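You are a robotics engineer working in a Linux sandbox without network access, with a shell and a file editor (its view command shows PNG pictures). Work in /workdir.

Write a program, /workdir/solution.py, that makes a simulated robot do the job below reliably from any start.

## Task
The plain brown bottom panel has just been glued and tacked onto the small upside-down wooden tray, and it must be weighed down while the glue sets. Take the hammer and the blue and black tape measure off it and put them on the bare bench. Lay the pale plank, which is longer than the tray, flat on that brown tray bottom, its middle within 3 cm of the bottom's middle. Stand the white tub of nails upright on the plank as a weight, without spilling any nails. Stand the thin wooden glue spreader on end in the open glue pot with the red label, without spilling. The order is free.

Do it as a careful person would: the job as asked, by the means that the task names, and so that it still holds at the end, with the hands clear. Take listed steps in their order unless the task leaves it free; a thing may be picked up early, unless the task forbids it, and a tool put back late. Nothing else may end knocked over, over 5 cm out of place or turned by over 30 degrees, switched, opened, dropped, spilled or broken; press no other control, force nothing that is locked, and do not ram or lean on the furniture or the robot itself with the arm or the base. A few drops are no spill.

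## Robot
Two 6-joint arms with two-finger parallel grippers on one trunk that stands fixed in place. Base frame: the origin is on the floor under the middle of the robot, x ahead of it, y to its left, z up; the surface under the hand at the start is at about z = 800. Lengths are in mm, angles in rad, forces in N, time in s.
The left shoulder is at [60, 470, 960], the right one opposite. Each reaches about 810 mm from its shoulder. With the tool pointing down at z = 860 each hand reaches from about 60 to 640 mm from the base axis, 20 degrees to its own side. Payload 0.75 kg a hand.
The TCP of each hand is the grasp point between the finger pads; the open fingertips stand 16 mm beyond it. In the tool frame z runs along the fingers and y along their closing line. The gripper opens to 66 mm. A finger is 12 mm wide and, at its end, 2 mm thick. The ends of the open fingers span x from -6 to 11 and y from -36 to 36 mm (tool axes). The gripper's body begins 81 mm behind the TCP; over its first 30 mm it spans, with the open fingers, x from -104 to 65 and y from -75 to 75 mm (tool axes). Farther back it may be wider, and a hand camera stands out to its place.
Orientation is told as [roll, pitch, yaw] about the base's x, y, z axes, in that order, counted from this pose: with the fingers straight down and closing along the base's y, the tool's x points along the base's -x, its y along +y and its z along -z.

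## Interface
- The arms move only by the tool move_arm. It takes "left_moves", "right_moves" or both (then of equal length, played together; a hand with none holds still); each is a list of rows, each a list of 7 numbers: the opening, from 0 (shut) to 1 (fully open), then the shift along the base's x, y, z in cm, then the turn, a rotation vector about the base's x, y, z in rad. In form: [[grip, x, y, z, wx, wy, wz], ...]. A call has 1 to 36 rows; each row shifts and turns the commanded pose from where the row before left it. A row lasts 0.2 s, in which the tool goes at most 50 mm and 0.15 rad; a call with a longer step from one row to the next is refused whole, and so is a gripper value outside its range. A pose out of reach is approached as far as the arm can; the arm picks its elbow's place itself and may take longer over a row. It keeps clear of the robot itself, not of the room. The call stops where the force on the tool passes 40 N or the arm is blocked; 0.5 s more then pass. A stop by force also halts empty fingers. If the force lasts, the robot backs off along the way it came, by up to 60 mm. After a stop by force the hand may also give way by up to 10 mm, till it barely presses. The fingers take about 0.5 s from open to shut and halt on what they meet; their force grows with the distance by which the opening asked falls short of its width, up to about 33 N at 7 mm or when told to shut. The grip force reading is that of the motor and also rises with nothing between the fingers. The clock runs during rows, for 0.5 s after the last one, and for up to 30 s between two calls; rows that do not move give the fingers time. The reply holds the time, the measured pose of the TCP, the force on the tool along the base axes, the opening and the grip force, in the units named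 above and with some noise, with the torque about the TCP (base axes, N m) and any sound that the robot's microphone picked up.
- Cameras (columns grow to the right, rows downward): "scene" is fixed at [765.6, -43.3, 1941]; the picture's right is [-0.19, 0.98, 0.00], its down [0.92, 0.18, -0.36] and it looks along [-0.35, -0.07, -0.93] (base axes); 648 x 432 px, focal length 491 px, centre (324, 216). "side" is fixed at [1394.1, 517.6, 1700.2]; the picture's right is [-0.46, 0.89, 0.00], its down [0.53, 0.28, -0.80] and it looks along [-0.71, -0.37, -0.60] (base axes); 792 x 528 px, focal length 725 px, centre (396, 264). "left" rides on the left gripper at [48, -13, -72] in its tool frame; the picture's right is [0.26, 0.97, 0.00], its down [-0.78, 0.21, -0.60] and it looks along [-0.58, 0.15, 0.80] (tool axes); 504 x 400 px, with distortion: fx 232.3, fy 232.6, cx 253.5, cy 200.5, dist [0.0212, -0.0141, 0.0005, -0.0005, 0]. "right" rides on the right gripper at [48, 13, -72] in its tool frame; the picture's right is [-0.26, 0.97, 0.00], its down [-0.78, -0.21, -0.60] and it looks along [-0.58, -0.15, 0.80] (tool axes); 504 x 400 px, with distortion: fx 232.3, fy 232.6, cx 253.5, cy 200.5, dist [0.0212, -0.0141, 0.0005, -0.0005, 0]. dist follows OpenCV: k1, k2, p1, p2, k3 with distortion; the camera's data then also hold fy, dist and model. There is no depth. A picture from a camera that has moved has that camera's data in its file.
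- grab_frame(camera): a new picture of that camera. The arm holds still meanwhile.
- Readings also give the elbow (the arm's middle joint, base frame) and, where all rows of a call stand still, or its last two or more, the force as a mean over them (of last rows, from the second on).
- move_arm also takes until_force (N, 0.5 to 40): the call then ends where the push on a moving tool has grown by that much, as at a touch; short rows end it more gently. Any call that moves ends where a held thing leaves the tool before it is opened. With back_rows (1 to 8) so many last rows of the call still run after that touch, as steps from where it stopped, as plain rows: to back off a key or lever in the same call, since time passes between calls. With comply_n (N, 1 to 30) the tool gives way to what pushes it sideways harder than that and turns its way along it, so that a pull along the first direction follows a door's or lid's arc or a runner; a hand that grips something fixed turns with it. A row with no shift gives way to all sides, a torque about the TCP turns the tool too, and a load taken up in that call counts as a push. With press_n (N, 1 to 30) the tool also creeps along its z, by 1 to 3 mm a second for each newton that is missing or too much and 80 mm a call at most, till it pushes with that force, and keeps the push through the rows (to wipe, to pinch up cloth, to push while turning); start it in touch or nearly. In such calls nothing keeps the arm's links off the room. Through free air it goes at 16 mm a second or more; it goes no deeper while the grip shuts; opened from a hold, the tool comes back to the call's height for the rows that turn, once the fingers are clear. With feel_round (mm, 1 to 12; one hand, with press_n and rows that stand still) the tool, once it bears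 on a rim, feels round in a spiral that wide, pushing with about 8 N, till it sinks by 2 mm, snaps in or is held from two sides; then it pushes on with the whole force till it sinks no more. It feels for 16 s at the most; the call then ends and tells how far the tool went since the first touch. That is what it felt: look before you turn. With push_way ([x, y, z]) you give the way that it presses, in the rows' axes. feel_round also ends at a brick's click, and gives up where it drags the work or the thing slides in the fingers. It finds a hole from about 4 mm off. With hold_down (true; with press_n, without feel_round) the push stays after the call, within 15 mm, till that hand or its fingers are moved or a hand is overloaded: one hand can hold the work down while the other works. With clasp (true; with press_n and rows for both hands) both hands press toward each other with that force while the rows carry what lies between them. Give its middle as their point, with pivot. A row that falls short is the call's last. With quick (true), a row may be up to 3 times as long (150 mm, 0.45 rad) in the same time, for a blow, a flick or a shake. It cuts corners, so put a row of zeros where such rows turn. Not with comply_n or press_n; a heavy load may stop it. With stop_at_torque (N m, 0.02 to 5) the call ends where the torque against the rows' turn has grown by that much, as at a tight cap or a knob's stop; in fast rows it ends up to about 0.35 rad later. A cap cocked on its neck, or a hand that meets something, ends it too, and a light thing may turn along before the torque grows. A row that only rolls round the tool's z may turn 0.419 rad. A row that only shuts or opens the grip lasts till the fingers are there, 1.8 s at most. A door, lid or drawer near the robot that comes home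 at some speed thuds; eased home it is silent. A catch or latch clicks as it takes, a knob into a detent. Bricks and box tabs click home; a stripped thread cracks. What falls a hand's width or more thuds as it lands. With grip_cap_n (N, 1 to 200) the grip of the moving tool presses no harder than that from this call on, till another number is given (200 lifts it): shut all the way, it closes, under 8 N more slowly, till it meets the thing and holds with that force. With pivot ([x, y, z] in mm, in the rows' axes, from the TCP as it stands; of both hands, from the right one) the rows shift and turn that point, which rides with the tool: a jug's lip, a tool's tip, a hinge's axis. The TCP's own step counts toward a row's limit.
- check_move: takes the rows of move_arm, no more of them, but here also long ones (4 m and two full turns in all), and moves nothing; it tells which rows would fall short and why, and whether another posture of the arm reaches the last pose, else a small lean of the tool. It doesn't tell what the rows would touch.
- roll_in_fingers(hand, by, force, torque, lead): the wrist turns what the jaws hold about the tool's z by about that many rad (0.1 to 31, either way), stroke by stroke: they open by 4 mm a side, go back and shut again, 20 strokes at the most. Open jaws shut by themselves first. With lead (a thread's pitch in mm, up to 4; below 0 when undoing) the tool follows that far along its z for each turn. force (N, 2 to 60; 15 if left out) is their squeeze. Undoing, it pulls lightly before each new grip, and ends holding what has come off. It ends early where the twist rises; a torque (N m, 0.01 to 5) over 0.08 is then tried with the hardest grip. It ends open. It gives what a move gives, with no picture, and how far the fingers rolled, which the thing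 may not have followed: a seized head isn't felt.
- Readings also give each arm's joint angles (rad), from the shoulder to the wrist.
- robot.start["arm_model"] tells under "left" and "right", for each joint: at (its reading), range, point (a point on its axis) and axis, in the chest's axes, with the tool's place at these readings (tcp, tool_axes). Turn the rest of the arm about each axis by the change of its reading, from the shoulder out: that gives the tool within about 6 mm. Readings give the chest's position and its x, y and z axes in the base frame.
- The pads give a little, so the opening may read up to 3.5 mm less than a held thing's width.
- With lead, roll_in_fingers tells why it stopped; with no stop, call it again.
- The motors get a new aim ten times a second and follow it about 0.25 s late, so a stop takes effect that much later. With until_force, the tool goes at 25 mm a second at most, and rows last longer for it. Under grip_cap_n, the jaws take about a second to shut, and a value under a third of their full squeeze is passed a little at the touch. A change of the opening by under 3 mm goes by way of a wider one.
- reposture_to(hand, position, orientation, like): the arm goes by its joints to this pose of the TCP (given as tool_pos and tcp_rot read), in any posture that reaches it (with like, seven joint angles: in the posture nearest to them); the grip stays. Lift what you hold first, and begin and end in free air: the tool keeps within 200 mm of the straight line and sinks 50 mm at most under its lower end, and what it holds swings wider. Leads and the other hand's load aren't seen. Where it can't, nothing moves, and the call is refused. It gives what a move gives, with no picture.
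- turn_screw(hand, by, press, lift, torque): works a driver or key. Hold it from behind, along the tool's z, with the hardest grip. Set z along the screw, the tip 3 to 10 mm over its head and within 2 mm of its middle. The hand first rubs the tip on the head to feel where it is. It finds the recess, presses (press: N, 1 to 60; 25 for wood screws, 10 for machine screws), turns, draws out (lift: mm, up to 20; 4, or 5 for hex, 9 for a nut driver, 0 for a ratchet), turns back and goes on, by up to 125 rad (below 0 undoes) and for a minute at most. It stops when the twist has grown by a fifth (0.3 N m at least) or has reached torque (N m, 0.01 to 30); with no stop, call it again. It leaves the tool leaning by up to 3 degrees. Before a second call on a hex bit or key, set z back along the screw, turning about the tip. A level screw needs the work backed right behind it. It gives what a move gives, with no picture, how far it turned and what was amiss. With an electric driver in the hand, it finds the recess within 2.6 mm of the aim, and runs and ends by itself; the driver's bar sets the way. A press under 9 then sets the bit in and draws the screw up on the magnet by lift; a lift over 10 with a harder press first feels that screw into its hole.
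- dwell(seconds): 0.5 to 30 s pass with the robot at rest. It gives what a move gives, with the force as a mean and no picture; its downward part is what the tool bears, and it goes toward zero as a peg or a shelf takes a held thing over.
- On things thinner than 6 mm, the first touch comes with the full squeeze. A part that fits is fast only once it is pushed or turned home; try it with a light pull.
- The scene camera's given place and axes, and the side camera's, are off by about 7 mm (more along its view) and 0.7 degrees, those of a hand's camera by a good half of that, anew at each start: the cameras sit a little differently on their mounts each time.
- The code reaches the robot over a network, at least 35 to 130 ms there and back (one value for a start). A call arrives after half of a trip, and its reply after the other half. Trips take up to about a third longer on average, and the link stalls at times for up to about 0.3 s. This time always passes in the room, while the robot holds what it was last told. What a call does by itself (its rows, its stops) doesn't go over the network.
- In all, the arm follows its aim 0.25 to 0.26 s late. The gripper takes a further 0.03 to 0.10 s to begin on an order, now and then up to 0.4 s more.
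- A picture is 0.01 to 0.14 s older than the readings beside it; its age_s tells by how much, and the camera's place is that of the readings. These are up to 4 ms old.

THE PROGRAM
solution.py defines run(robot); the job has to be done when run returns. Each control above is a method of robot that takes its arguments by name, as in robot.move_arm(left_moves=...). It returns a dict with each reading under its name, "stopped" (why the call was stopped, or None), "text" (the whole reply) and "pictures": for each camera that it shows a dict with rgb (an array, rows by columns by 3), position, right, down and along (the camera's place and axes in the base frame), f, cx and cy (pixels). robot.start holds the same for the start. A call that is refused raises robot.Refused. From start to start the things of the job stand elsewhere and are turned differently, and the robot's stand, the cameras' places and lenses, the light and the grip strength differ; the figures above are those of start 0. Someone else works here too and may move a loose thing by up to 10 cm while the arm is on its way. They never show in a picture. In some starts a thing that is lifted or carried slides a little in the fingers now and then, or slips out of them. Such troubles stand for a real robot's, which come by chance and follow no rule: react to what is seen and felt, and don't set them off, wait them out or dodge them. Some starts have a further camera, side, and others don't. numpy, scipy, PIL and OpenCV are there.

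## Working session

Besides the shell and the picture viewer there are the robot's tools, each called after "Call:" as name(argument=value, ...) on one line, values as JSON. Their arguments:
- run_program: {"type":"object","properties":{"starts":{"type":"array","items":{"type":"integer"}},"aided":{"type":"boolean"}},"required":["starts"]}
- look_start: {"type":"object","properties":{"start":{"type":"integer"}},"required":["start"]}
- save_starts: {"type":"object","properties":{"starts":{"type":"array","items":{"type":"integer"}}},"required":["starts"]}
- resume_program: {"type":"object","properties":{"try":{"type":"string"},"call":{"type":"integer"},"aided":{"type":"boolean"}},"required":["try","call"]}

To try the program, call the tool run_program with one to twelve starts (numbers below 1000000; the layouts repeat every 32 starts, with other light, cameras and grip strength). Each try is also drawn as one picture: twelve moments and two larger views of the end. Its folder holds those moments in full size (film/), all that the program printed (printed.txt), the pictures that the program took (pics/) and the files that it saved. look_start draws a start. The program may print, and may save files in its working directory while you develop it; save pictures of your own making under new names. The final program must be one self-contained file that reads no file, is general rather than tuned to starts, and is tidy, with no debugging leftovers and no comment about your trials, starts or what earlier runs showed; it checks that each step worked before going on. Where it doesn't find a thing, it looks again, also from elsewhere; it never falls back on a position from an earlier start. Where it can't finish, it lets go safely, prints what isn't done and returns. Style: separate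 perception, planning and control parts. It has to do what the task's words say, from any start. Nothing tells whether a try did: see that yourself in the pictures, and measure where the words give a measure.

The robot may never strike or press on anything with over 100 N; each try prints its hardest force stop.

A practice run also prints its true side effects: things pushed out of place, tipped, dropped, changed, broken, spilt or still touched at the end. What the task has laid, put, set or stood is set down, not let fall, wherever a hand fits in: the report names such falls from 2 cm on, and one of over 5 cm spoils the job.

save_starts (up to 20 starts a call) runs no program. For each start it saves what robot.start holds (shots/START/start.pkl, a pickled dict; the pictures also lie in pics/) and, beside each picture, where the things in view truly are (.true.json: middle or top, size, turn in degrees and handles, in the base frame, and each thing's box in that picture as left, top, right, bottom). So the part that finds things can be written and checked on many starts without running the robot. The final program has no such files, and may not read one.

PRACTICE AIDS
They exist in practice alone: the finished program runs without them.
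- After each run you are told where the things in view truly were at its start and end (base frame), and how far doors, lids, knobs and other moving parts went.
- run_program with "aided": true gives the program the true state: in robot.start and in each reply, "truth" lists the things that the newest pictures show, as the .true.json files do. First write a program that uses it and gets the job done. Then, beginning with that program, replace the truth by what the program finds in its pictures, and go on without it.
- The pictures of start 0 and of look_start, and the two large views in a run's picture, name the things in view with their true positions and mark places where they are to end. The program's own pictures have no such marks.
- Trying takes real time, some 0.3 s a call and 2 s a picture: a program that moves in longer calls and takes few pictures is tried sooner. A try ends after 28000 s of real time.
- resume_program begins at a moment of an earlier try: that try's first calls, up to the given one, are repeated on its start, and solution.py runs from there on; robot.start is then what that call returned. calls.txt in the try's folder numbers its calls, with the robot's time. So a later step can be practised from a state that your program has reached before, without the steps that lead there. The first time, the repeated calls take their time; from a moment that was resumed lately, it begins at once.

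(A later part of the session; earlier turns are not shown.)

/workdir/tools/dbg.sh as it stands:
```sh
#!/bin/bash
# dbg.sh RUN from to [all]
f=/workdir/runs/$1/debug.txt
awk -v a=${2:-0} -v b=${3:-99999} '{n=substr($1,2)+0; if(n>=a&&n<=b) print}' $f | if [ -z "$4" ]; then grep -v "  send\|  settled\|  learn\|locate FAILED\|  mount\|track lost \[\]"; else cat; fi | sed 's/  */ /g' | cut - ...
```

```bash
cd /workdir && W=230 tools/dbg.sh 035_start40057 0 300 | awk -F't' '{print}' | grep -n "PLAN\|TAKEN\|Setback\|LOWERED\|HELD" | cut -c1-230; sed -n 1,420p src/g_plan.py
```

```text
3:[17 t71] PLAN tape measure aside_goal ('right', 2.8, 'tips', array([ 0., 0., 27.]), 'z', array([ 0., 0., -10.]), 'direct', True)
4:[37 t128] TAKEN tape measure open 31.6 grip 24.2
5:[42 t137] HELD tape meas [ 356. -415. 860.] 88 tilt 0.5 TRUE [358.0, -416.0, 862.0] yaw 88.0 tilt 0 z [828.0, 895.0] open 31.6
6:[55 t147] LOWERED [ 1.5 0.6 -2.6 -0.3 -0.5 -0.5] tape meas [ 357. -414. 831.] 88
7:[61 t157] PLAN hammer aside_goal ('right', 3.7, 'tips', array([26. , 0. , 4.8]), 'z', array([-4.7, 0. , -8.8]), 'direct', True)
8:[80 t204] TAKEN hammer open 24.8 grip 23.5
9:[87 t219] HELD hammer [ 542. -417. 834.] -15 tilt 0.4 TRUE [545.0, -421.0, 834.0] yaw 165.0 tilt 1 z [822.0, 847.0] open 24.8
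10:[97 t227] LOWERED [-0.6 0.3 -1.6 0.4 0.3 0.2] hammer [ 542. -417. 810.] -15
11:[104 t239] PLAN nail tub aside_goal ('left', 13.4, 'tips', array([-16.3, 61.7, 27. ]), 'z', array([ 7. , 2.3, -6.8]), 'direct', True)
12:[124 t270] TAKEN nail tub open 6.4 grip 23.8
13:[130 t280] HELD nail tub [685. 66. 851.] -30 tilt 0.2 TRUE [690.0, 64.0, 850.0] yaw 162.0 tilt 2 z [820.0, 880.0] open 6.0
14:[138 t287] LOWERED [ 0.5 -1.5 2.2 -0.4 -0.3 0.1] nail tub [686. 63. 830.] -30
15:[146 t308] PLAN plank plank_goal ('right', 1.9, 'tips', array([0. , 0. , 5.5]), 'z', array([ 1.7, -0.7, -9.8]), 'direct', True)
16:[163 t338] TAKEN plank open 54.2 grip 23.9
17:[169 t347] HELD plank [ 508. -139. 888.] 90 tilt 0.2 TRUE [511.0, -140.0, 889.0] yaw 90.0 tilt 2 z [875.0, 903.0] open 53.5
18:[179 t356] LOWERED [ 1.9 -0.4 -0.3 0.3 -0.5 -0.2] plank [ 510. -139. 862.] 90
19:[186 t371] PLAN nail tub tub_goal ('left', 8.6, 'tips', array([-16.3, 61.7, 27. ]), 'z', array([ 7. , 2.3, -6.8]), 'direct', False)
20:[207 t428] TAKEN nail tub open 6.0 grip 23.9
22:[209 t432] PRINT Setback: the left arm stopped in row 4 (left hand): the force on the tool passed its limit at 40 N (the readings are from after the stop); the commanded pose is now the measured one
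23:[210 t432] HELD nail tub [688. 67. 843.] -31 tilt 2.1 TRUE [694.0, 64.0, 845.0] yaw 165.0 tilt 2 z [815.0, 875.0] open 5.3
24:[213 t436] PRINT Setback: no clear way for the nail tub
26:[216 t442] PRINT Setback: the left arm stopped in row 5 (left hand): the force on the tool passed its limit at 40 N (the readings are from after the stop); the commanded pose is now the measured one
27:[217 t442] HELD nail tub [684. 68. 858.] -31 tilt 4.6 TRUE [690.0, 66.0, 859.0] yaw 165.0 tilt 1 z [830.0, 889.0] open 5.5
29:[221 t447] PRINT Setback: the left arm stopped in row 3 (left hand): the force on the tool passed its limit at 40 N (the readings are from after the stop); the commanded pose is now the measured one
30:[222 t447] HELD nail tub [678. 71. 855.] -31 tilt 6.0 TRUE [684.0, 69.0, 855.0] yaw 165.0 tilt 3 z [823.0, 887.0] open 5.5
32:[227 t454] PRINT Setback: the left arm stopped in row 3 (left hand): the force on the tool passed its limit at 40 N (the readings are from after the stop); the commanded pose is now the measured one
33:[228 t454] HELD nail tub [674. 74. 857.] -30 tilt 7.2 TRUE [680.0, 72.0, 857.0] yaw 166.0 tilt 4 z [823.0, 891.0] open 5.5
35:[233 t461] PRINT Setback: the left arm stopped in row 3 (left hand): the force on the tool passed its limit at 40 N (the readings are from after the stop); the commanded pose is now the measured one
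36:[234 t461] HELD nail tub [671. 79. 854.] -30 tilt 8.2 TRUE [678.0, 77.0, 854.0] yaw 167.0 tilt 5 z [819.0, 890.0] open 5.5
37:[239 t469] HELD nail tub [550. 142. 851.] 1 tilt 1.6 TRUE [557.0, 142.0, 850.0] yaw -163.0 tilt 5 z [815.0, 886.0] open 5.9
38:[253 t480] LOWERED [ 3. -1.6 2.4 -2. -1.9 -0. ] nail tub [553. 138. 832.] 0
39:[260 t492] PLAN nail tub tub_goal ('left', 1.3, 'tips', array([-30.8, 53.3, 27. ]), 'z', array([ 1.1, -1.9, -9.8]), 'direct', False)
40:[278 t536] TAKEN nail tub open 3.5 grip 24.0
41:[287 t551] HELD nail tub [324. -44. 857.] -30 tilt 0.7 TRUE [326.0, -44.0, 856.0] yaw 167.0 tilt 0 z [828.0, 884.0] open 3.7
from f_arm import *


LIFT = 24.0
PARKED = (130, 770, 1120, 1.2)
LOOKOUTS = [[(330, 470, 1070, 0), (330, 400, 1100, -1.2)], [(400, 150, 1040, -2.0), (470, 450, 1040, 1.3)]]


def station(side, x, y, z, yaw):
    """A pose with the fingers down, given for the left hand and mirrored for the right."""
    sign = 1 if side == 'left' else -1
    return frame(about(Z, sign * yaw) @ TOOL_DOWN, (x, sign * y, z))


class Options(NamedTuple):
    """Poses to choose from, each with a cost."""
    poses: np.ndarray
    costs: np.ndarray

    @classmethod
    def of(cls, pairs):
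        poses, costs = zip(*pairs)
        return cls(np.array(poses), np.array(costs, float))

    def best(self, count):
        order = np.argsort(self.costs)[:count]
        order = order[np.isfinite(self.costs[order])]
        return Options(self.poses[order], self.costs[order])


class Handling(NamedTuple):
    """How a kind of thing is taken hold of."""
    grasps: Options       # tool poses in the thing's frame
    width: tuple          # what the opening reads with the thing held
    opening: float        # the opening before and after
    standoff: float       # how far the hand backs off to be clear of it
    speed: float          # mm a row with the thing held
    squares: bool = True        # whether the shutting fingers turn it square to them
    away: Callable = backed     # the way along which the hand backs off


def grasp(tips, azimuth, lean, tilt, opening):
    """A tool pose with the fingertips at a point, or as near as they get above the surface.

    The hand's camera faces the azimuth, the fingers lean that way and tilt across it.
    """
    rotation = about(Z, azimuth) @ about(X, tilt) @ about(Y, -lean) @ TOOL_DOWN
    pose = frame(rotation, tips - rotation @ FINGERTIPS)
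    return shift(max(0, 2.5 - apply(pose, finger_skin(opening))[:, 2].min()) * Z) @ pose


ALL_TURNS = frame(about(Z, np.radians(range(0, 360, 15))))
LEANS = np.radians([-28, -20, -10, 0, 10, 20, 28, 34, 40, 46, 52])


def cross_grasps(holds, opening, tilts, skews=(0,)):
    """Grasps across a thing. A hold is a point for the fingertips, the way the thing runs there, and a cost."""
    return Options.of(
        (grasp(tips, way + end + skew, lean, tilt, opening),
         cost + 2 * lean ** 2 + (8 + 6 * cost) * abs(tilt) + 3 * abs(skew))
        for (tips, way, cost), end, lean, tilt, skew in product(holds, (0, np.pi), LEANS, tilts, skews))


def hammer_grasps(side):
    """Grasps near the hammer's centre of mass: on the neck of the handle, or on the blunt end of the head."""
    holds = [((x, 0, 0), 0, (x - 26) / 10) for x in (26, 33, 42, 54)] + [((0, -28 * side, 0), np.pi / 2, 1.2)]
    return cross_grasps(holds, 48, (0, -0.1, 0.1), (0, -0.2, 0.2, -0.4, 0.4))


def plank_grasps(places, heights, tilts):
    holds = [((x, 0, height), 0, abs(x) / 20 + height / 10 - 0.5) for x, height in product(places, heights)]
    return cross_grasps(holds, 66, tilts)


def rim_grasps(depth=27.0):
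    """Grasps on the tub's sloping wall, with the part of the fingers that overlaps it centred on its curve."""
    def pose(angle, way, lean):
        tips = (TUB_WALL - TUB_SLOPE * depth, 0.6 * way * depth * np.tan(lean), TUB.height - depth)
        return grasp(about(Z, angle) @ tips, angle + way * np.pi / 2, lean, way * TUB_SLOPE, 26)

    return Options.of((pose(angle, way, lean), 3 * lean ** 2)
                      for angle, way, lean in product(np.radians(range(0, 360, 15)), (1, -1), LEANS))


def chord_grasps(side):
    """Grasps on the toppled tape measure, which is wider than the jaws, along the chords that fit between them.

    The fingers lean so that the edges with which they touch it stand upright.
    """
    chords = [(-7.8, -18.8, -1.95, 0), (22.1, 1.4, 0.05, 0.5), (19.8, 5.3, 0.25, 0.6), (23, -7, -0.35, 1.2)]
    leans = [(np.pi, 20, 0), (np.pi, 14, 0.5), (np.pi, 27, 0.5), (0, -12, 0), (0, -6, 0.5), (0, -19, 0.5)]
    return Options.of(
        (grasp((x, side * y, 8), side * way + end, np.radians(lean), tilt, 66), cost + more + 8 * abs(tilt))
        for (x, y, way, cost), (end, lean, more), tilt in product(chords, leans, (0, -0.07, 0.07)))


def spreader_grasps():
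    """Grasps on the clean part, at best leaning so that the hand stays above the pot once the spreader is upright."""
    holds = [(-42, 0), (-32, 0.6), (-58, 0.4), (-78, 1), (-5, 2), (30, 2.5)]
    leans = [(0, 30, 0), (0, 20, 0.3), (0, 10, 0.9), (0, 0, 1.6), (0, -12, 2.6),
             (np.pi, -25, 1.5), (np.pi, -12, 2), (np.pi, 0, 2.5), (np.pi, 12, 3)]
    return Options.of(
        (grasp((x, 0, 0), azimuth + skew, np.radians(lean), tilt, 40), cost + more + 3 * abs(skew) + 8 * abs(tilt))
        for (x, cost), (azimuth, lean, more), skew, tilt in product(holds, leans, (0, -0.25, 0.25), (0, -0.15, 0.15)))


HANDLING = {
    TAPE: Handling(cross_grasps([((x, 0, 27), 0, abs(x) / 20) for x in (-8, 0, 8)], 58, (0, -0.1, 0.1), (0, -0.2, 0.2)),
                   (26, 38), 58, 62, 22),
    HAMMERS[0]: Handling(hammer_grasps(1), (15, 33), 48, 50, 20),
    HAMMERS[1]: Handling(hammer_grasps(-1), (15, 33), 48, 50, 20),
    TOPPLED_TAPES[0]: Handling(chord_grasps(1), (44, 64), 66, 45, 16, False),
    TOPPLED_TAPES[1]: Handling(chord_grasps(-1), (44, 64), 66, 45, 16, False),
    PLANK: Handling(plank_grasps(range(-45, 46, 15), (5, 10), np.linspace(-0.2, 0.2, 7)), (47, 59), 66, 45, 20),
    TUB: Handling(rim_grasps(), (1, 9), 26, 52, 14, False, drawn_up),
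    **dict.fromkeys(SPREADERS, Handling(spreader_grasps(), (4, 22), 40, 45, 22))}


class Goal(NamedTuple):
    """Where a thing may be set down."""
    places: Options
    on: tuple = ()                # the thing that it goes on or in
    hover: float = LIFT           # the height from which it is lowered there
    retreat: float = 0.0          # how much farther than usual the hand backs off from there
    grasps: Options = None        # grasps to use in place of the usual ones


def displacement(thing, poses):
    """How far a thing has to be shifted, and how far turned, seen from above, to get into each of these poses."""
    return length(poses[:, :2, 3] - thing.place[:2]), np.abs(wrapped(heading(poses) - heading(thing.pose)))


def bench_goal(world, thing, arms, reserved=(), shunned=()):
    """Bare bench near a thing, within reach of these arms and out of the way of what is still to be done."""
    shape = thing.shape
    turns = np.radians(range(0, 360, 15) if shape.period else [0])
    poses = frame(about(Z, heading(thing.pose) + turns), level_grid((280, -700), (760, 700), 15).reshape(-1, 1, 3))
    poses = poses[world.room(apply(poses, [shape.middle])[..., 0, :]) > 20]
    distances, swings = displacement(thing, poses)
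    costs = distances / 150 + 0.4 * swings
    for arm in arms:
        distance = length(poses[:, :2, 3] - arm.shoulder[:2])
        costs += 4 * ramp(distance, 520, 740) + ramp(distance, 330, 230)
    for place, radius in shunned:
        costs += 3 * ramp(length(apply(poses, [shape.middle])[:, 0, :2] - place), radius + 60, radius - 60)
    others = [other for other in world.things.values() if other.name != thing.name]
    for other in (other for other in others if other.shape in (TUB, POT)):
        way = np.linspace(thing.middle, apply(poses, [shape.middle])[:, 0], 12)
        costs += 3 * ramp(length((way - other.place)[..., :2]).min(0) - other.shape.radius, 60, 10)
    outline = shape.skin[np.unique(np.round(shape.skin / (20, 20, 40)), axis=0, return_index=True)[1]]
    room = world.room(apply(poses, outline[outline[:, 2] < 25])).min(-1)
    poses, costs = Options(poses, np.where(room > 12, costs + ramp(room, 40, 12), np.inf)).best(2500)
    for other in others + list(reserved):
        gaps = clearance(poses, outline, other.bodies)
        costs += np.where(gaps > 12, 0.5 * ramp(gaps, 35, 12), np.inf)
        if other.name in ('plank', 'nail tub', 'glue spreader') and other.place[2] < BENCH + 10:
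            costs += 3 * ramp(gaps, 15 + 0.7 * shape.height, 12)
    if not shape.period:
        poses, costs = Options(poses, costs).best(60)
        return Goal(Options((poses[:, None] @ ALL_TURNS).reshape(-1, 4, 4), np.repeat(costs, len(ALL_TURNS))))
    return Goal(Options(poses, costs).best(500))


def plank_room(world):
    """The plank as it is to lie on the tray, and the space below it."""
    return [Thing(PLANK, raised(world.things['tray'].pose, height)) for height in (11, TRAY.height)]


def aside_goal(world, thing, arm):
    """A place on the bare bench that is out of the way of the other arm, the plank and a hammer still to follow."""
    reserved = plank_room(world)
    shunned = [(arm.shoulder[:2] * (1, -1), 700)]
    plank, hammer = (world.things.get(name, thing) for name in ('plank', 'hammer'))
    if hammer.name != thing.name and world.support(hammer):
        places = bench_goal(world, hammer, [arm], reserved, shunned).places
        reserved += [Thing(hammer.shape, pose) for pose in places.poses[:1]]
    if thing.shape.height > TRAY.height:
        shunned.append(((plank.place + world.things['tray'].place)[:2] / 2, 180))
    return bench_goal(world, thing, [arm], reserved, shunned)


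def plank_places(tray):
    """On the tray's middle, at best along it."""
    return Options.of(
        (tray.pose @ frame(about(Z, end + skew), (x, y, TRAY.height)), 5 * abs(skew) + np.hypot(x, y) / 8)
        for end, skew, (x, y) in product((0, np.pi), np.radians([0, -7, 7, -14, 14]),
                                         [(0, 0), (12, 0), (-12, 0), (0, 10), (0, -10)]))


def plank_goal(world, thing, arm):
    """On the tray, clear of what stands beside it, and at best without a half turn on the way."""
    poses, costs = plank_places(world.things['tray'])
    gaps = clearance(poses, PLANK.skin, world.bodies('plank', 'tray'))
    costs += ramp(gaps, 25, 12) + ramp(displacement(thing, poses)[1], 0.5 * np.pi, 0.8 * np.pi)
    return Goal(Options(poses, np.where(gaps > 12, costs, np.inf)).best(len(poses)), ('tray',))


def drag_goal(world, thing, arm):
    """A little aside, for a plank that lies too close against something; it is drawn there by a free end."""
    poses, costs = bench_goal(world, thing, [arm]).places
    distances, swings = displacement(thing, poses)
    near = (distances < 140) & (swings < 0.3)
    by_an_end = plank_grasps((-158, -135, -105, -75, 75, 105, 135, 158), [5], [0])
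    return Goal(Options(poses[near], costs[near]), grasps=by_an_end)


def tub_in_the_way(world):
    """Whether the tub stands where the plank is to lie, or leaves it only a poor place."""
    tub, (poses, costs) = world.things['nail tub'], plank_places(world.things['tray'])
    return bool(world.support(tub)) or clearance(poses[costs < 2], PLANK.skin, tub.bodies).max() < 14


def tub_goal(world, thing, arm):
    plank = world.things['plank']
    middle = (inverse(plank.pose) @ world.things['tray'].pose)[0, 3]
    return Goal(Options.of((plank.pose @ shift((middle + x, 0, PLANK.height)) @ turned, abs(x) / 12)
                           for x, turned in product(range(-24, 25, 12), ALL_TURNS)), ('plank',))


def pot_goal(world, thing, arm):
    floor = world.things['glue pot'].place + POT_FLOOR * Z
    tip = thing.shape.middle + thing.shape.corners[:, 0].max() * X
    return Goal(Options.of((frame(about(Z, angle) @ about(Y, np.pi / 2), floor) @ shift(-tip), 0)
                           for angle in np.radians(range(0, 360, 10))), ('glue pot',), POT.height + 28, 60)


def clearance(poses, points, bodies):
    """For each tool pose, the least distance of points that ride with the tool from the bodies."""
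    places = apply(poses, points)
    result = np.full(len(poses), 60.0)
    for body in bodies:
        near = ((places.min(1) < body.high + 40) & (places.max(1) > body.low - 40)).all(-1)
        if near.any():
            result[near] = np.minimum(result[near], body.distance(places[near]).min(-1))
    return result


class Leg(NamedTuple):
    """A move to a pose, either straight or along the arc that the joints make."""
    end: np.ndarray
    by_joints: bool = False

    def path(self, arm, start):
        way = difference(start, self.end)
        count = int(max(length(way[:3]) / 12, length(way[3:]) / 0.06)) + 2
        if not self.by_joints:
            return blend(start, self.end, count)
        first, last = arm.joints(start), arm.joints(self.end)
        return arm.links(np.linspace(first, last, max(count, int(np.abs(last - first).max() / 0.06))))[0]


class Planner:
    """Chooses grasps, places and clear ways for one arm among the known things.

    failures    the tool poses at which a grasp has failed; others are preferred to them
    """

    def __init__(self, arm, world):
        self.arm, self.world, self.failures = arm, world, []

    def obstacles(self, *but):
        return [BENCH_TOP, ROBOT_DECK.at(shift(self.arm.map_shift)), *self.world.bodies(*but)]

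    def reachable(self, path):
        turns = np.abs(np.diff(self.arm.joints(path), axis=0))
        tightness = self.arm.tightness(path)
        return (tightness < np.maximum(tightness[:, :1], 1) + 0.03).all() and turns.max() < 0.4

    def route(self, start, end, opening, load=None):
        """The lowest clear way between two poses in free air, with a load given in the tool's frame."""
        bodies = self.obstacles(load and load.name)
        points = np.concatenate([PALM_SKIN, finger_skin(opening)] + ([load.skin] if load else []))
        margin = min(20, clearance(np.array([start, end]), points, bodies).min() - 3)
        low, high = sorted((start[2, 3], end[2, 3]))
        for level in np.r_[np.arange(low, high - 10, 50), high + np.array([0, 15, 30, 50, 75, 105, 140])]:
            first, last = (raised(pose, max(0, level - pose[2, 3])) for pose in (start, end))
            legs = [Leg(first), Leg(last, not load or load.shape in SPREADERS), Leg(end)]
            if not legs[1].by_joints and length(difference(first, last)[3:]) > 2.95:
                break
            paths = [leg.path(self.arm, before.end) for before, leg in zip([Leg(start), *legs], legs)]
            if all(map(self.reachable, paths)) and clearance(np.concatenate(paths), points, bodies).min() > margin:
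                return [leg for leg, path in zip(legs, paths) if not np.allclose(path[0], path[-1], atol=0.01)]
        return None

    def highest(self, pose, most, tightest=0.9):
        """A pose raised by as much, up to a limit, as the arm can."""
        poses = raised(pose, np.linspace(0, most, 11)[:, None])
        tightness = self.arm.tightness(poses).max(0)
        return poses[np.cumprod(tightness[1:] < max(tightest, tightness[0] + 0.12)).sum()]

    def escape(self, start, end):
        """A way up and over everything, for a hand that is too near something for a planned route."""
        return [Leg(self.highest(start, max(end[2, 3] - start[2, 3], 0))), Leg(end, True)]

    def crowding(self, poses, thing):
        """A cost for going in to these tool poses round a thing, and out again; infinite if the hand would touch."""
        handling = HANDLING[thing.shape]
        fingers = finger_skin(handling.opening)
        bodies = self.obstacles(thing.name)
        beside = [body for body in bodies if body.high[2] > thing.place[2] + 3]
        stages = [handling.away(poses, share * handling.standoff) for share in (0, 0.5, 1)]
        gaps = np.min([clearance(stage, fingers, beside) for stage in stages]
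                      + [clearance(stage, PALM_SKIN, bodies + thing.bodies) - 5 for stage in stages], 0)
        return np.where(gaps > 1.5, ramp(gaps, 20, 8) + 4 * ramp(gaps, 8, 1.5), np.inf)

    def grasps(self, thing, goal):
        """The workable grasps of a thing that promise best for taking it to a goal, as tool poses in its frame."""
        handling = HANDLING[thing.shape]
        grasps, costs = goal.grasps or handling.grasps
        poses = thing.pose @ grasps
        for failure in self.failures:
            costs = costs + ramp(length(difference(poses, failure) / STEP_SCALE), 70, 0)
        stages = poses, handling.away(poses, handling.standoff), raised(poses, 30)
        grasps, costs = Options(grasps, costs + np.max([self.arm.strain(stage) for stage in stages], 0)).best(700)
        if not len(grasps):
            return Options(grasps, costs)
        some = np.s_[::len(goal.places.poses) // 50 + 1]
        hovers = raised(goal.places.poses[some] @ grasps[:, None], goal.hover)
        onward = np.minimum((goal.places.costs[some] + self.arm.strain(hovers)).min(1), 12)
        kept = np.argsort(costs + onward)[:300]
        grasps, onward = grasps[kept], onward[kept]
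        costs = costs[kept] + self.crowding(thing.pose @ grasps, thing)
        for share in () if thing.shape is TUB else (0, 0.3, 0.6):
            stage = backed(grasps, share * handling.standoff)
            costs[clearance(stage, finger_skin(handling.opening), thing.shape.bodies) < 2.5] = np.inf
        kept = np.argsort(costs + onward)[:min(60, np.isfinite(costs).sum())]
        return Options(grasps[kept], costs[kept])

    def deliveries(self, shape, starts, holds, goal):
        """Workable ways to take a thing to its goal, the best first.

        starts are the tool's poses once it is lifted, holds the tool's poses in the thing's frame.
        Yields (cost, index of the hold, place, route to above the place).
        """
        if not len(goal.places.poses):
            return
        handling = HANDLING[shape]
        ends = goal.places.poses @ holds[:, None]
        hovers = raised(ends, goal.hover)
        travel = length(self.arm.joints(hovers) - self.arm.joints(starts.poses)[:, None])
        strain = np.maximum(self.arm.strain(ends), self.arm.strain(hovers))
        costs = starts.costs[:, None] + goal.places.costs + 0.3 * travel + strain
        checked = routed = 0
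        for flat in np.argsort(costs, axis=None):
            i, j = np.unravel_index(flat, costs.shape)
            checked += 1
            if not np.isfinite(costs[i, j]) or checked > 600 or routed > 30:
                return
            placed = Thing(shape, goal.places.poses[j])
            cost = costs[i, j] + self.crowding(ends[i, j][None], placed)[0]
            if np.isfinite(cost + self.arm.strain(handling.away(ends[i, j], handling.standoff + goal.retreat))):
                routed += 1
                load = Thing(shape, inverse(holds[i]))
                route = self.route(starts.poses[i], hovers[i, j], handling.width[1], load)
                if route is not None:
                    yield cost, i, placed, route

    def transfer(self, thing, goal):
        """The cheapest of the first few plans that take a thing to its goal: (cost, grasp), or None."""
        grasps = self.grasps(thing, goal) if len(goal.places.poses) else goal.places
        if not len(grasps.poses):
            return None
        lifted = Options(raised(thing.pose @ grasps.poses, LIFT), grasps.costs)
        plans = [(cost, grasps.poses[i]) for cost, i, _, _ in
                 islice(self.deliveries(thing.shape, lifted, aligned(thing.shape, grasps.poses), goal), 4)]
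        return min(plans, key=lambda plan: plan[0], default=None)

    def delivery(self, tool, load, goal):
        """The best way on to its goal for a thing that is held: (the thing as placed, route), or None."""
        ways = self.deliveries(load.shape, Options(tool[None], np.zeros(1)), inverse(load.pose)[None], goal)
        best = min(islice(ways, 4), key=lambda way: way[0], default=None)
        return best and best[2:]


def aligned(shape, grasps):
    """Grasps as they turn out once the fingers have squared a flat-sided thing."""
    if not HANDLING[shape].squares:
        return grasps
    square = about(Z, -wrapped(np.arctan2(grasps[..., 1, 1], grasps[..., 0, 1]), np.pi / 2))
    tips = grasps[..., :3, :3] @ FINGERTIPS + grasps[..., :3, 3]
    return shift(tips) @ frame(square) @ shift(-tips) @ grasps


class Plan(NamedTuple):
    cost: float
    side: str
    grasp: np.ndarray
    goal: Callable                # gives the goal from the world as it then is


def best_plan(planners, thing, goal_for):
    """The cheapest plan of either arm. goal_for(world, thing, arm) gives the goal."""
    plans = []
    for planner in planners:
        found = planner.transfer(thing, goal_for(planner.world, thing, planner.arm))
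        if found:
            plans.append(Plan(found[0], planner.arm.side, found[1], goal_for))
    return min(plans, key=lambda plan: plan.cost, default=None)


def plan_step(planners, thing, goal_for):
    """Plan to take a thing to its goal; or, if that is hard, to a spot on the bench from which it is easy."""
    best = best_plan(planners, thing, goal_for)
    if goal_for is aside_goal or (best and best.cost < 4):
        return best
    world, tried = planners[0].world, []
    reserved = [] if thing.shape is PLANK else plank_room(world)
    for pose in bench_goal(world, thing, [planner.arm for planner in planners], reserved).places.poses:
        if len(tried) == 8 or any(length(pose[:2, 3] - other) < 50 for other in tried + [thing.place[:2]]):
            continue
        tried.append(pose[:2, 3])
        second = best_plan(planners, Thing(thing.shape, pose), goal_for)
        first = second and best_plan(planners, thing, partial(spot_goal, pose))
        if first and (not best or first.cost + second.cost + 1 < best.cost):
            best = first._replace(cost=first.cost + second.cost + 1)
    return best_plan(planners, thing, drag_goal) if not best and thing.shape is PLANK else best


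def spot_goal(pose, world, thing, arm):
    return Goal(Options.of((pose @ turned, 0) for turned in ALL_TURNS[:1 if thing.shape.period else None]))
```

```bash
cd /workdir && cat src/h_control.py src/i_job.py src/f_arm.py
```

```text
from g_plan import *


# ======================================================================================
# Control
# ======================================================================================

class Setback(Exception):
    """A step went otherwise than planned."""


class Stop(Setback):
    """The arm stopped short of its aim."""


class Rig:
    """The robot's two hands and its scene camera."""

    def __init__(self, robot, world):
        self.robot, self.world, self.readings = robot, world, robot.start
        self.hands = {side: Hand(self, side) for side in ('left', 'right')}

    def picture(self, camera):
        return View(self.robot.grab_frame(camera=camera)['pictures'][camera])

    def scene(self):
        view = self.picture('scene')
        for hand in self.hands.values():
            view.block(hand.bodies(), 10)
        return view


class Hand:
    """One arm with its gripper and its camera. Poses are true ones, unless they are called readings."""

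    FAST, SLOW = 34.0, 9.0

    def __init__(self, rig, side):
        self.rig, self.world, self.side = rig, rig.world, side
        self.arm = Arm(rig.robot.start, side)
        self.planner = Planner(self.arm, rig.world)
        self.mount = self.given_mount = inverse(self.reading) @ View(rig.robot.start['pictures'][side]).pose
        self.mount_known = False
        self.grip = 1.0
        self.load = self.first_sight = None

    def read(self, name):
        return np.asarray(self.rig.readings[f'{self.side}_{name}'], float)

    @property
    def reading(self):
        return frame(Rotation.from_euler('xyz', self.read('tcp_rot')).as_matrix() @ TOOL_DOWN, self.read('tool_pos'))

    @property
    def pose(self):
        return self.arm.true(self.reading)

    @property
    def opening(self):
        return float(self.read('opening'))

    @property
    def presses(self):
        """Whether the tool bears down on something by more than the joints' friction can feign."""
        return self.read('contact_force')[2] > 16

    def bodies(self):
        joints = self.arm.links(self.arm.joints(self.pose))[1]
        cube = box(*[(-32, 32)] * 3)
        links = [Solid(np.r_[start + cube, end + cube]) for start, end in (joints[1:3], joints[2:4])]
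        return links + [body.at(self.pose) for body in PALM + finger_bodies(self.opening)]

    def hold(self, load):
        """Note what the hand holds, in the tool's frame, and keep the world up to date with it."""
        self.load = load
        if load:
            self.world.things[load.name] = Thing(load.shape, self.pose @ load.pose)

    def send(self, steps):
        """Play steps of the tool with the present grip."""
        rows = [[float(self.grip), *map(float, step[:3] / 10), *map(float, step[3:])] for step in steps]
        for first in range(0, len(rows), 36):
            self.rig.readings = self.rig.robot.move_arm(**{f'{self.side}_moves': rows[first:first + 36]})
            self.hold(self.load)
            if self.load and self.opening < HANDLING[self.load.shape].width[0]:
                name, self.load = self.load.name, None
                self.world.drop(name)
                raise Setback(f'the {name} slipped out of the fingers')
            if self.rig.readings['stopped'] and np.any(steps):
                raise Stop(f"the {self.side} arm {self.rig.readings['stopped']}")

    def move(self, leg, speed):
        """Go along a leg at a speed in mm a row, gently at its ends and where the arm is stretched."""
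        readings = self.arm.reading(leg.path(self.arm, self.pose))
        steps = difference(readings[:-1], readings[1:])
        speeds = np.interp(self.arm.stretch(readings[1:]), (510, 570), (speed, 7))
        clock = np.r_[0, np.cumsum(np.maximum(length(steps[:, :3]), 280 * length(steps[:, 3:])) / speeds + 1e-9)]
        count = int(clock[-1]) + (3 if clock[-1] > 2 else 1)
        paces = np.minimum(np.minimum(np.arange(count), np.arange(count)[::-1]) + 1, 2.5)
        places = np.interp(np.r_[0, np.cumsum(paces)] / paces.sum() * clock[-1], clock, np.arange(len(clock)))
        index = np.minimum(places.astype(int), len(steps) - 1)
        poses = moved(readings[index], steps[index] * (places - index)[:, None])
        self.send(difference(poses[:-1], poses[1:]))

    def miss(self, pose):
        miss = difference(self.pose, pose)
        return max(length(miss[:3]), 80 * length(miss[3:]))

    def settle(self, pose, tolerance, tries=3):
        """Make up for the soft joints' lag till the tool is within a tolerance of a pose."""
        for _ in range(tries):
            if self.miss(pose) > tolerance and not self.presses:
                self.move(Leg(pose), self.SLOW)
        if self.miss(pose) > 4 * tolerance + 5:
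            raise Stop(f'the {self.side} hand fell short of its aim')

    def follow(self, route, speed):
        for leg in route:
            self.move(leg, speed)
            self.settle(leg.end, 6, 1)

    def rest(self):
        self.send(np.zeros((2, 6)))

    def set_opening(self, opening):
        self.grip = opening / FULL_OPENING
        self.rest()

    def look(self):
        """Take a picture, find from the bench in it where the hand truly is, and return the view."""
        view = self.rig.picture(self.side)
        reading = view.pose @ inverse(self.given_mount)
        if not self.mount_known and self.opening > FULL_OPENING - 2:
            mount = locate_mount(view, self.given_mount, self.opening)
            if mount is not None:
                self.mount, self.mount_known = mount, True
        tool = self.arm.true(reading)
        view.pose = tool @ self.mount
        view.block([body.at(tool) for body in finger_bodies(self.opening + bool(self.load))], 2)
        covariance = self.world.map.locate(view, self.world.bodies(), np.clip(3 * self.arm.doubt(reading), 18, 75))
        if covariance is not None:
            tool = view.pose @ inverse(self.mount)
            lever = np.eye(6)
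            lever[:3, 3:] = np.cross(tool[:3, 3] - view.eye, np.eye(3))
            unsure = np.diag((STEP_SCALE * (0 if self.mount_known else 4)) ** 2)
            self.arm.learn(reading, tool, lever @ covariance @ lever.T + unsure)
            view.pose = self.arm.true(reading) @ self.mount
        view.range = 550 * min(1, 4 / self.arm.doubt(reading))
        if self.load:
            self.world.things[self.load.name] = Thing(self.load.shape, self.arm.true(reading) @ self.load.pose)
        return view

    def travel(self, pose):
        """Take the empty hand to a pose in free air."""
        route = self.planner.route(self.pose, pose, self.opening)
        if route is None:
            raise Setback(f'no clear way for the {self.side} hand')
        self.follow(route, self.FAST)

    def park(self):
        """Take the empty hand to where it hides nothing of the bench."""
        parked = station(self.side, *PARKED)
        route = self.planner.route(self.pose, parked, self.opening) if self.world.things else None
        self.follow(route or self.planner.escape(self.pose, parked), self.FAST)
        self.grip = 1.0

    def go_in(self, pose, handling):
        """From just before a grasp, bring the open fingers round a thing."""
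        for distance in (16, 6):
            if not self.presses:
                self.move(Leg(handling.away(pose, distance)), self.SLOW)
        self.settle(pose, 1.5, 2)

    def take(self, thing, grasp):
        """Shut the fingers on a thing, and check by their opening that they have it."""
        least, most = HANDLING[thing.shape].width
        self.set_opening(0)
        if not least < self.opening < most:
            raise Setback(f'the fingers missed the {thing.name}')
        self.hold(Thing(thing.shape, inverse(aligned(thing.shape, grasp))))
        self.first_sight = self.look() if thing.shape in SPREADERS else None

    def check_hold(self, view):
        """Make sure that the spreader, which has to go into a narrow mouth, still sits as it was taken."""
        if self.first_sight and has_swung(self.first_sight, view, self.mount, self.load):
            self.first_sight = None
            raise Setback('the glue spreader has swung in the fingers')

    def rise_to(self, height):
        """Go straight up, aiming beyond the height by what the arm lags at this reach."""
        if height > self.pose[2, 3] + 3:
            lifted = self.planner.highest(self.pose, height - self.pose[2, 3])
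            self.move(Leg(raised(lifted, 0.04 * length((lifted[:3, 3] - self.arm.shoulder)[:2]))), self.SLOW)
            self.settle(lifted, 6, 2)

    def lower(self, pose):
        """Bring the load down towards where the tool has this pose, till the load is borne."""
        for height in (16, 9):
            if not self.presses:
                self.move(Leg(raised(pose, height)), self.SLOW)
        stalls = 0
        for _ in range(40):
            if stalls == 2 or self.presses:
                break
            before = self.pose[2, 3]
            self.send([-3 * np.r_[Z, 0, 0, 0]])
            stalls = stalls + 1 if before - self.pose[2, 3] < 1.2 else 0
        self.send([5 * np.r_[Z, 0, 0, 0]])

    def take_up_slack(self):
        """After a move down, wind up the shoulder's friction, so that a move up keeps its line from the start."""
        hoisted = self.arm.links(self.arm.joints(self.reading) - (0, 0.02, 0, 0, 0, 0))[0]
        self.send([difference(self.reading, hoisted)] * 2)

    def let_go(self, handling, retreat=0.0):
        """Open the fingers and draw the hand back from between the things."""
        self.load = None
        self.set_opening(handling.opening)
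        clear = handling.away(self.pose, handling.standoff + retreat)
        self.take_up_slack()
        self.move(Leg(clear), 1.5 * self.SLOW)
        self.settle(clear, 5, 1)
from h_control import *


# ======================================================================================
# The job
# ======================================================================================

class Job:
    """Looks at the bench, does the next open step, and looks again."""

    MOST_TRIES = 7

    def __init__(self, robot):
        self.robot, self.world = robot, World()
        self.rig = Rig(robot, self.world)
        self.hands = list(self.rig.hands.values())
        self.tries, self.searches = Counter(), Counter()

    def run(self):
        for hand in self.hands:
            self.attempt(hand, hand.park)
        while True:
            self.survey()
            name, plan = self.next_move()
            if plan is None:
                break
            self.tries[name] += 1
            hand = self.rig.hands[plan.side]
            self.attempt(hand, self.transfer, hand, name, plan)
        for words in self.undone():
            print('Not done, or not seen to be done:', words)

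    def undone(self):
        world = self.world
        steps = [('the tape measure onto the bare bench', world.lies_aside('tape measure')),
                 ('the hammer onto the bare bench', world.lies_aside('hammer')),
                 ('the plank onto the middle of the tray', world.plank_laid()),
                 ('the nail tub onto the plank', world.plank_laid() and world.tub_stands()),
                 ('the glue spreader into the pot', world.spreader_stands())]
        return [words for words, done in steps if not done]

    def open_moves(self):
        """What could be moved now, and to what goal, in the order of the job."""
        world, tools = self.world, ('tape measure', 'hammer')
        if world.knows('tray'):
            yield from ((name, aside_goal) for name in tools if not world.lies_aside(name))
            if world.plank_laid():
                if not world.tub_stands():
                    yield 'nail tub', tub_goal
            elif world.knows('plank') and not any(world.offset(name, 'tray') is not None for name in tools):
                if 'nail tub' in world.things and tub_in_the_way(world):
                    yield 'nail tub', aside_goal
                else:
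                    yield 'plank', plank_goal
        if world.knows('glue pot') and not world.spreader_stands():
            yield 'glue spreader', pot_goal

    def next_move(self):
        for name, goal_for in self.open_moves():
            if self.world.knows(name) and self.tries[name] < self.MOST_TRIES:
                plan = plan_step([hand.planner for hand in self.hands], self.world.things[name], goal_for)
                if plan:
                    return name, plan
        return None, None

    def survey(self):
        """Bring the world up to date from the scene camera, and from nearby for things that have to be sought."""
        world, scene = self.world, self.rig.scene()
        reach = 220 if world.things else np.inf
        world.check_pot(scene)
        world.track(SHAPES, [scene], SHAPES)
        sought = [name for name in SHAPES if not world.knows(name) and self.searches[name] < self.MOST_TRIES]
        self.searches.update(sought)
        world.find(sought, [scene], reach)
        world.chart(scene)
        views = [scene]
        for lookouts in LOOKOUTS:
            if sought:
                for hand in self.hands:
                    self.attempt(hand, self.tour, hand, lookouts, views)
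                world.find(sought, views, reach)
                world.chart(scene)
                sought = [name for name in sought if not world.knows(name)]

    def tour(self, hand, lookouts, views):
        for lookout in lookouts:
            hand.travel(station(hand.side, *lookout))
            views.append(hand.look())
        hand.park()

    def attempt(self, hand, action, *arguments):
        """Do something with a hand. After a setback, leave the hand empty and parked."""
        for step in (partial(action, *arguments), *[partial(self.recover, hand)] * 3, partial(self.give_up, hand)):
            try:
                return step()
            except (Setback, self.robot.Refused) as reason:
                print('Setback:', reason)

    def recover(self, hand):
        """Put a load aside on the bare bench, and park."""
        hand.rest()
        if hand.load:
            self.deliver(hand, aside_goal)
        else:
            hand.rise_to(min(hand.pose[2, 3] + 60, BENCH + 150))
        hand.park()

    def give_up(self, hand):
        """Set a load down where it is, and park."""
        if hand.load:
            hand.lower(raised(hand.pose, -self.world.gaps_below(self.world.things[hand.load.name]).min()))
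            hand.let_go(HANDLING[hand.load.shape])
        hand.park()

    def transfer(self, hand, name, plan):
        self.pick(hand, name, self.approach(hand, name, plan))
        self.deliver(hand, plan.goal)
        hand.park()

    def approach(self, hand, name, plan):
        """Bring the hand before a thing, planning anew if anything has moved meanwhile. Returns the grasp."""
        world, cost = self.world, plan.cost
        for _ in range(4):
            changed = self.go_before(hand, name, plan.grasp)
            if not changed:
                return plan.grasp
            print('Not where it was:', ', '.join(changed))
            plan = world.knows(name) and best_plan([hand.planner], world.things[name], plan.goal)
            if not plan or plan.cost > cost + 1.5:
                break
        raise Setback(f'the way to the {name} has to be planned anew')

    def go_before(self, hand, name, grasp):
        """Go to above a grasp and then to just before it. Stops where anything is seen to have moved; returns that."""
        thing = self.world.things[name]
        handling = HANDLING[thing.shape]
        before = handling.away(thing.pose @ grasp, handling.standoff)
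        for pose in (hand.planner.highest(before, 90, 0.5), before):
            hand.travel(pose)
            changed = self.changes([hand.look(), self.rig.scene()], [name])
            if changed:
                break
        return changed

    def pick(self, hand, name, grasp):
        """Bring the fingers round a thing and shut them on it; or back off the same way."""
        things, handling = self.world.things, HANDLING[self.world.things[name].shape]
        aim = things[name].pose @ grasp
        hand.set_opening(handling.opening)
        try:
            hand.settle(handling.away(aim, handling.standoff - 16), 2.5)
            self.check_close_up(hand, name)
            hand.go_in(things[name].pose @ grasp, handling)
            self.check_close_up(hand, name)
            hand.take(things[name], grasp)
        except Setback:
            hand.planner.failures.append(aim)
            hand.let_go(handling)
            raise

    def check_close_up(self, hand, name):
        """With the hand close over a thing and hiding much of it, give way only if it shows in another place.

        The spreader's ends show poorly from there, so a small shift along itself is not believed.
        """
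        world, thing = self.world, self.world.things[name]
        world.track([name], [hand.look(), self.rig.scene()])
        world.lost.discard(name)
        seen = world.things[name]
        slide = (thing.middle - seen.middle) @ seen.pose[:3, 0]
        if seen.shape in SPREADERS and abs(slide) < 36:
            world.things[name] = Thing(seen.shape, seen.pose @ shift(slide * X))
        if thing.apart(world.things[name]) > 12:
            raise Setback(f'not where it was: {name}')

    def changes(self, views, watched, held=None):
        """Follow the things in new views; returns those that have moved, and the watched ones that are lost."""
        world = self.world
        before = {name: thing for name, thing in world.things.items() if name != held}
        world.track(before, views, watched)
        return [name for name, thing in before.items()
                if (name in watched and name in world.lost) or thing.apart(world.things[name]) > 15]

    def deliver(self, hand, goal_for):
        """Set the load down at its goal, and let go of it."""
        goal, placed = self.carry(hand, goal_for)
        pose = placed.pose @ inverse(hand.load.pose)
        hand.settle(raised(pose, goal.hover), 2.5)
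        hand.lower(pose)
        if abs(hand.pose[2, 3] - pose[2, 3]) > 42:
            raise Setback(f'the {placed.name} has come down on something else')
        self.world.put(placed)
        hand.let_go(HANDLING[placed.shape], goal.retreat)

    def carry(self, hand, goal_for):
        """Lift the load, take it to above its goal and make sure of both from there. Returns the goal and the place."""
        world, name = self.world, hand.load.name
        height = hand.pose[2, 3] + LIFT
        for _ in range(12):
            try:
                hand.rise_to(height)
                goal = goal_for(world, world.things[name], hand.arm)
                delivery = hand.planner.delivery(hand.pose, hand.load, goal)
                if delivery is None:
                    raise Setback(f'no clear way for the {name}')
                placed, route = delivery
                hand.follow(route, HANDLING[placed.shape].speed)
            except Stop as reason:
                print('Setback:', reason)
                height, placed = max(height, hand.pose[2, 3] + 10), None
            views = [hand.look(), self.rig.scene()]
            changed = self.changes(views, goal.on if placed else (), name)
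            if placed and not world.knows(*goal.on):
                break
            if placed and not changed:
                if goal.on:
                    hand.check_hold(views[0])
                return goal, placed
        raise Setback(f'the place for the {name} cannot be made sure of')


def run(robot):
    Job(robot).run()
from e_world import *


# ======================================================================================
# Planning
# ======================================================================================

class Arm:
    """Kinematics of one arm in its elbow-up posture, and what has been learnt of its readings' error."""

    UPPER, FOREARM, HAND, ELBOW_OFFSET = 305.9, 300.0, 200.0, 0.196
    EASY_STRETCH, FULL_STRETCH = 545.0, 586.0
    MAP_SPREAD = 12.0

    def __init__(self, start, side):
        model = start['arm_model'][side]
        chest = frame(np.array(start['chest axes']).T, start['chest position'])
        self.side = side
        self.shoulder = apply(chest, model['point'])[1]
        self.limits = np.delete(model['range'], 2, 0)
        self.limits[4, 0] = 0.2
        count = len(self._causes(np.zeros(6)))
        self._amounts, self._doubt = np.zeros(count), np.eye(count)

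    def joints(self, poses):
        """The joint angles for tool poses."""
        x, y, z = np.moveaxis(self._wrist(poses), -1, 0)
        cosine = (x * x + y * y + z * z - self.UPPER ** 2 - self.FOREARM ** 2) / (2 * self.UPPER * self.FOREARM)
        bend = np.arccos(np.clip(cosine, -1, 1))
        upper = np.arctan2(np.hypot(x, y), z) - np.arctan2(np.sin(bend), self.UPPER / self.FOREARM + np.cos(bend))
        waist = np.arctan2(y, x)
        wrist = about(Y, -upper - bend) @ about(Z, -waist) @ poses[..., :3, :3]
        return np.stack([waist, upper - self.ELBOW_OFFSET, bend + self.ELBOW_OFFSET,
                         np.arctan2(wrist[..., 1, 2], wrist[..., 0, 2]), np.arccos(np.clip(wrist[..., 2, 2], -1, 1)),
                         np.arctan2(wrist[..., 2, 1], -wrist[..., 2, 0])], -1)

    def _wrist(self, poses):
        return poses[..., :3, 3] - self.HAND * poses[..., :3, 2] - self.shoulder

    def stretch(self, poses):
        return length(self._wrist(poses))

    def links(self, joints):
        """The tool's pose, and for every joint a point on its axis and that axis."""
        waist, shoulder, elbow, twist, bend, roll = np.moveaxis(joints, -1, 0)
        plane = about(Z, waist)
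        forearm = plane @ about(Y, shoulder + elbow)
        hand = forearm @ about(Z, twist) @ about(Y, bend)
        elbow_place = self.shoulder + self.UPPER * (plane @ about(Y, shoulder + self.ELBOW_OFFSET))[..., 2]
        wrist_place = elbow_place + self.FOREARM * forearm[..., 2]
        points = np.broadcast_arrays(self.shoulder, self.shoulder, elbow_place, *[wrist_place] * 3)
        axes = plane[..., 2], plane[..., 1], plane[..., 1], forearm[..., 2], hand[..., 1], hand[..., 2]
        tool = frame(hand @ about(Z, roll), wrist_place + self.HAND * hand[..., 2])
        return tool, np.stack(points, -2), np.stack(axes, -2)

    def tightness(self, poses):
        """How near the arm is to each of its limits in these poses: 0 well within it, 1 at the last safe point."""
        readings = moved(poses, -self._error(poses))
        joints, wrist = self.joints(readings), self._wrist(readings)
        slack = np.minimum(joints - self.limits[:, 0], self.limits[:, 1] - joints).min(-1)
        return np.maximum([(length(wrist) - self.EASY_STRETCH) / (self.FULL_STRETCH - self.EASY_STRETCH),
                           (0.4 - slack) / 0.28, (190 - length(wrist[..., :2])) / 80, (240 - length(wrist)) / 70], 0)

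    def strain(self, poses):
        """A cost for holding the tool in each pose: 0 well within reach, infinite beyond it."""
        tightness = self.tightness(poses)
        return np.where(tightness.max(0) < 1, 2 * (tightness ** 2).sum(0), np.inf)

    def _causes(self, joints):
        """The error of the tool's pose that a usual amount of each of its causes gives."""
        tool, points, axes = self.links(joints)
        place, middle = tool[..., None, :3, 3], np.array([450, 0, BENCH])
        tool_axes = np.swapaxes(tool[..., :3, :3], -1, -2)
        base_axes = np.broadcast_to(np.eye(3), tool_axes.shape)

        def shifted(ways):
            return np.concatenate([ways, 0 * ways], -1)

        def turned(axes, points):
            return np.concatenate([np.cross(axes, place - points), axes], -1)

        map_error = (self.MAP_SPREAD * shifted(base_axes), 0.005 * turned(base_axes, middle),
                     0.007 * shifted(place - middle))
        joint_zeros = 0.025 * turned(axes, points)
        sag = (0.003 * turned(axes, points) * length((place - points)[..., :2])[..., None] / 400)[..., 1:3, :]
        mount_error = shifted(tool_axes), 0.003 * turned(tool_axes, place)
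        return np.concatenate([*map_error, joint_zeros, sag, *mount_error], -2)

    def learn(self, reading, true, covariance):
        """Take in where the tool truly was at a reading, by a Kalman filter."""
        causes = self._causes(self.joints(reading))
        self._doubt += 0.002 * np.eye(len(causes))
        total = causes.T @ self._doubt @ causes + covariance + np.diag((0.5 * STEP_SCALE) ** 2)
        gain = self._doubt @ causes @ np.linalg.inv(total)
        self._amounts += gain @ (difference(reading, true) - self._amounts @ causes)
        self._doubt -= gain @ total @ gain.T

    def doubt(self, reading):
        """How far, in mm, the bench may lie from where the hand's camera expects it."""
        causes = self._causes(self.joints(reading))
        return length(np.sqrt(np.diag(causes.T @ self._doubt @ causes)) / STEP_SCALE)

    @property
    def map_shift(self):
        """Where the base frame's origin lies in the map."""
        return self.MAP_SPREAD * self._amounts[:3]

    def _error(self, readings):
        return self._amounts @ self._causes(self.joints(readings))

    def true(self, readings):
        return moved(readings, self._error(readings))

    def reading(self, poses):
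        """What the tool's pose will read when it truly is at these poses."""
        return moved(poses, -self._error(moved(poses, -self._error(poses))))
```

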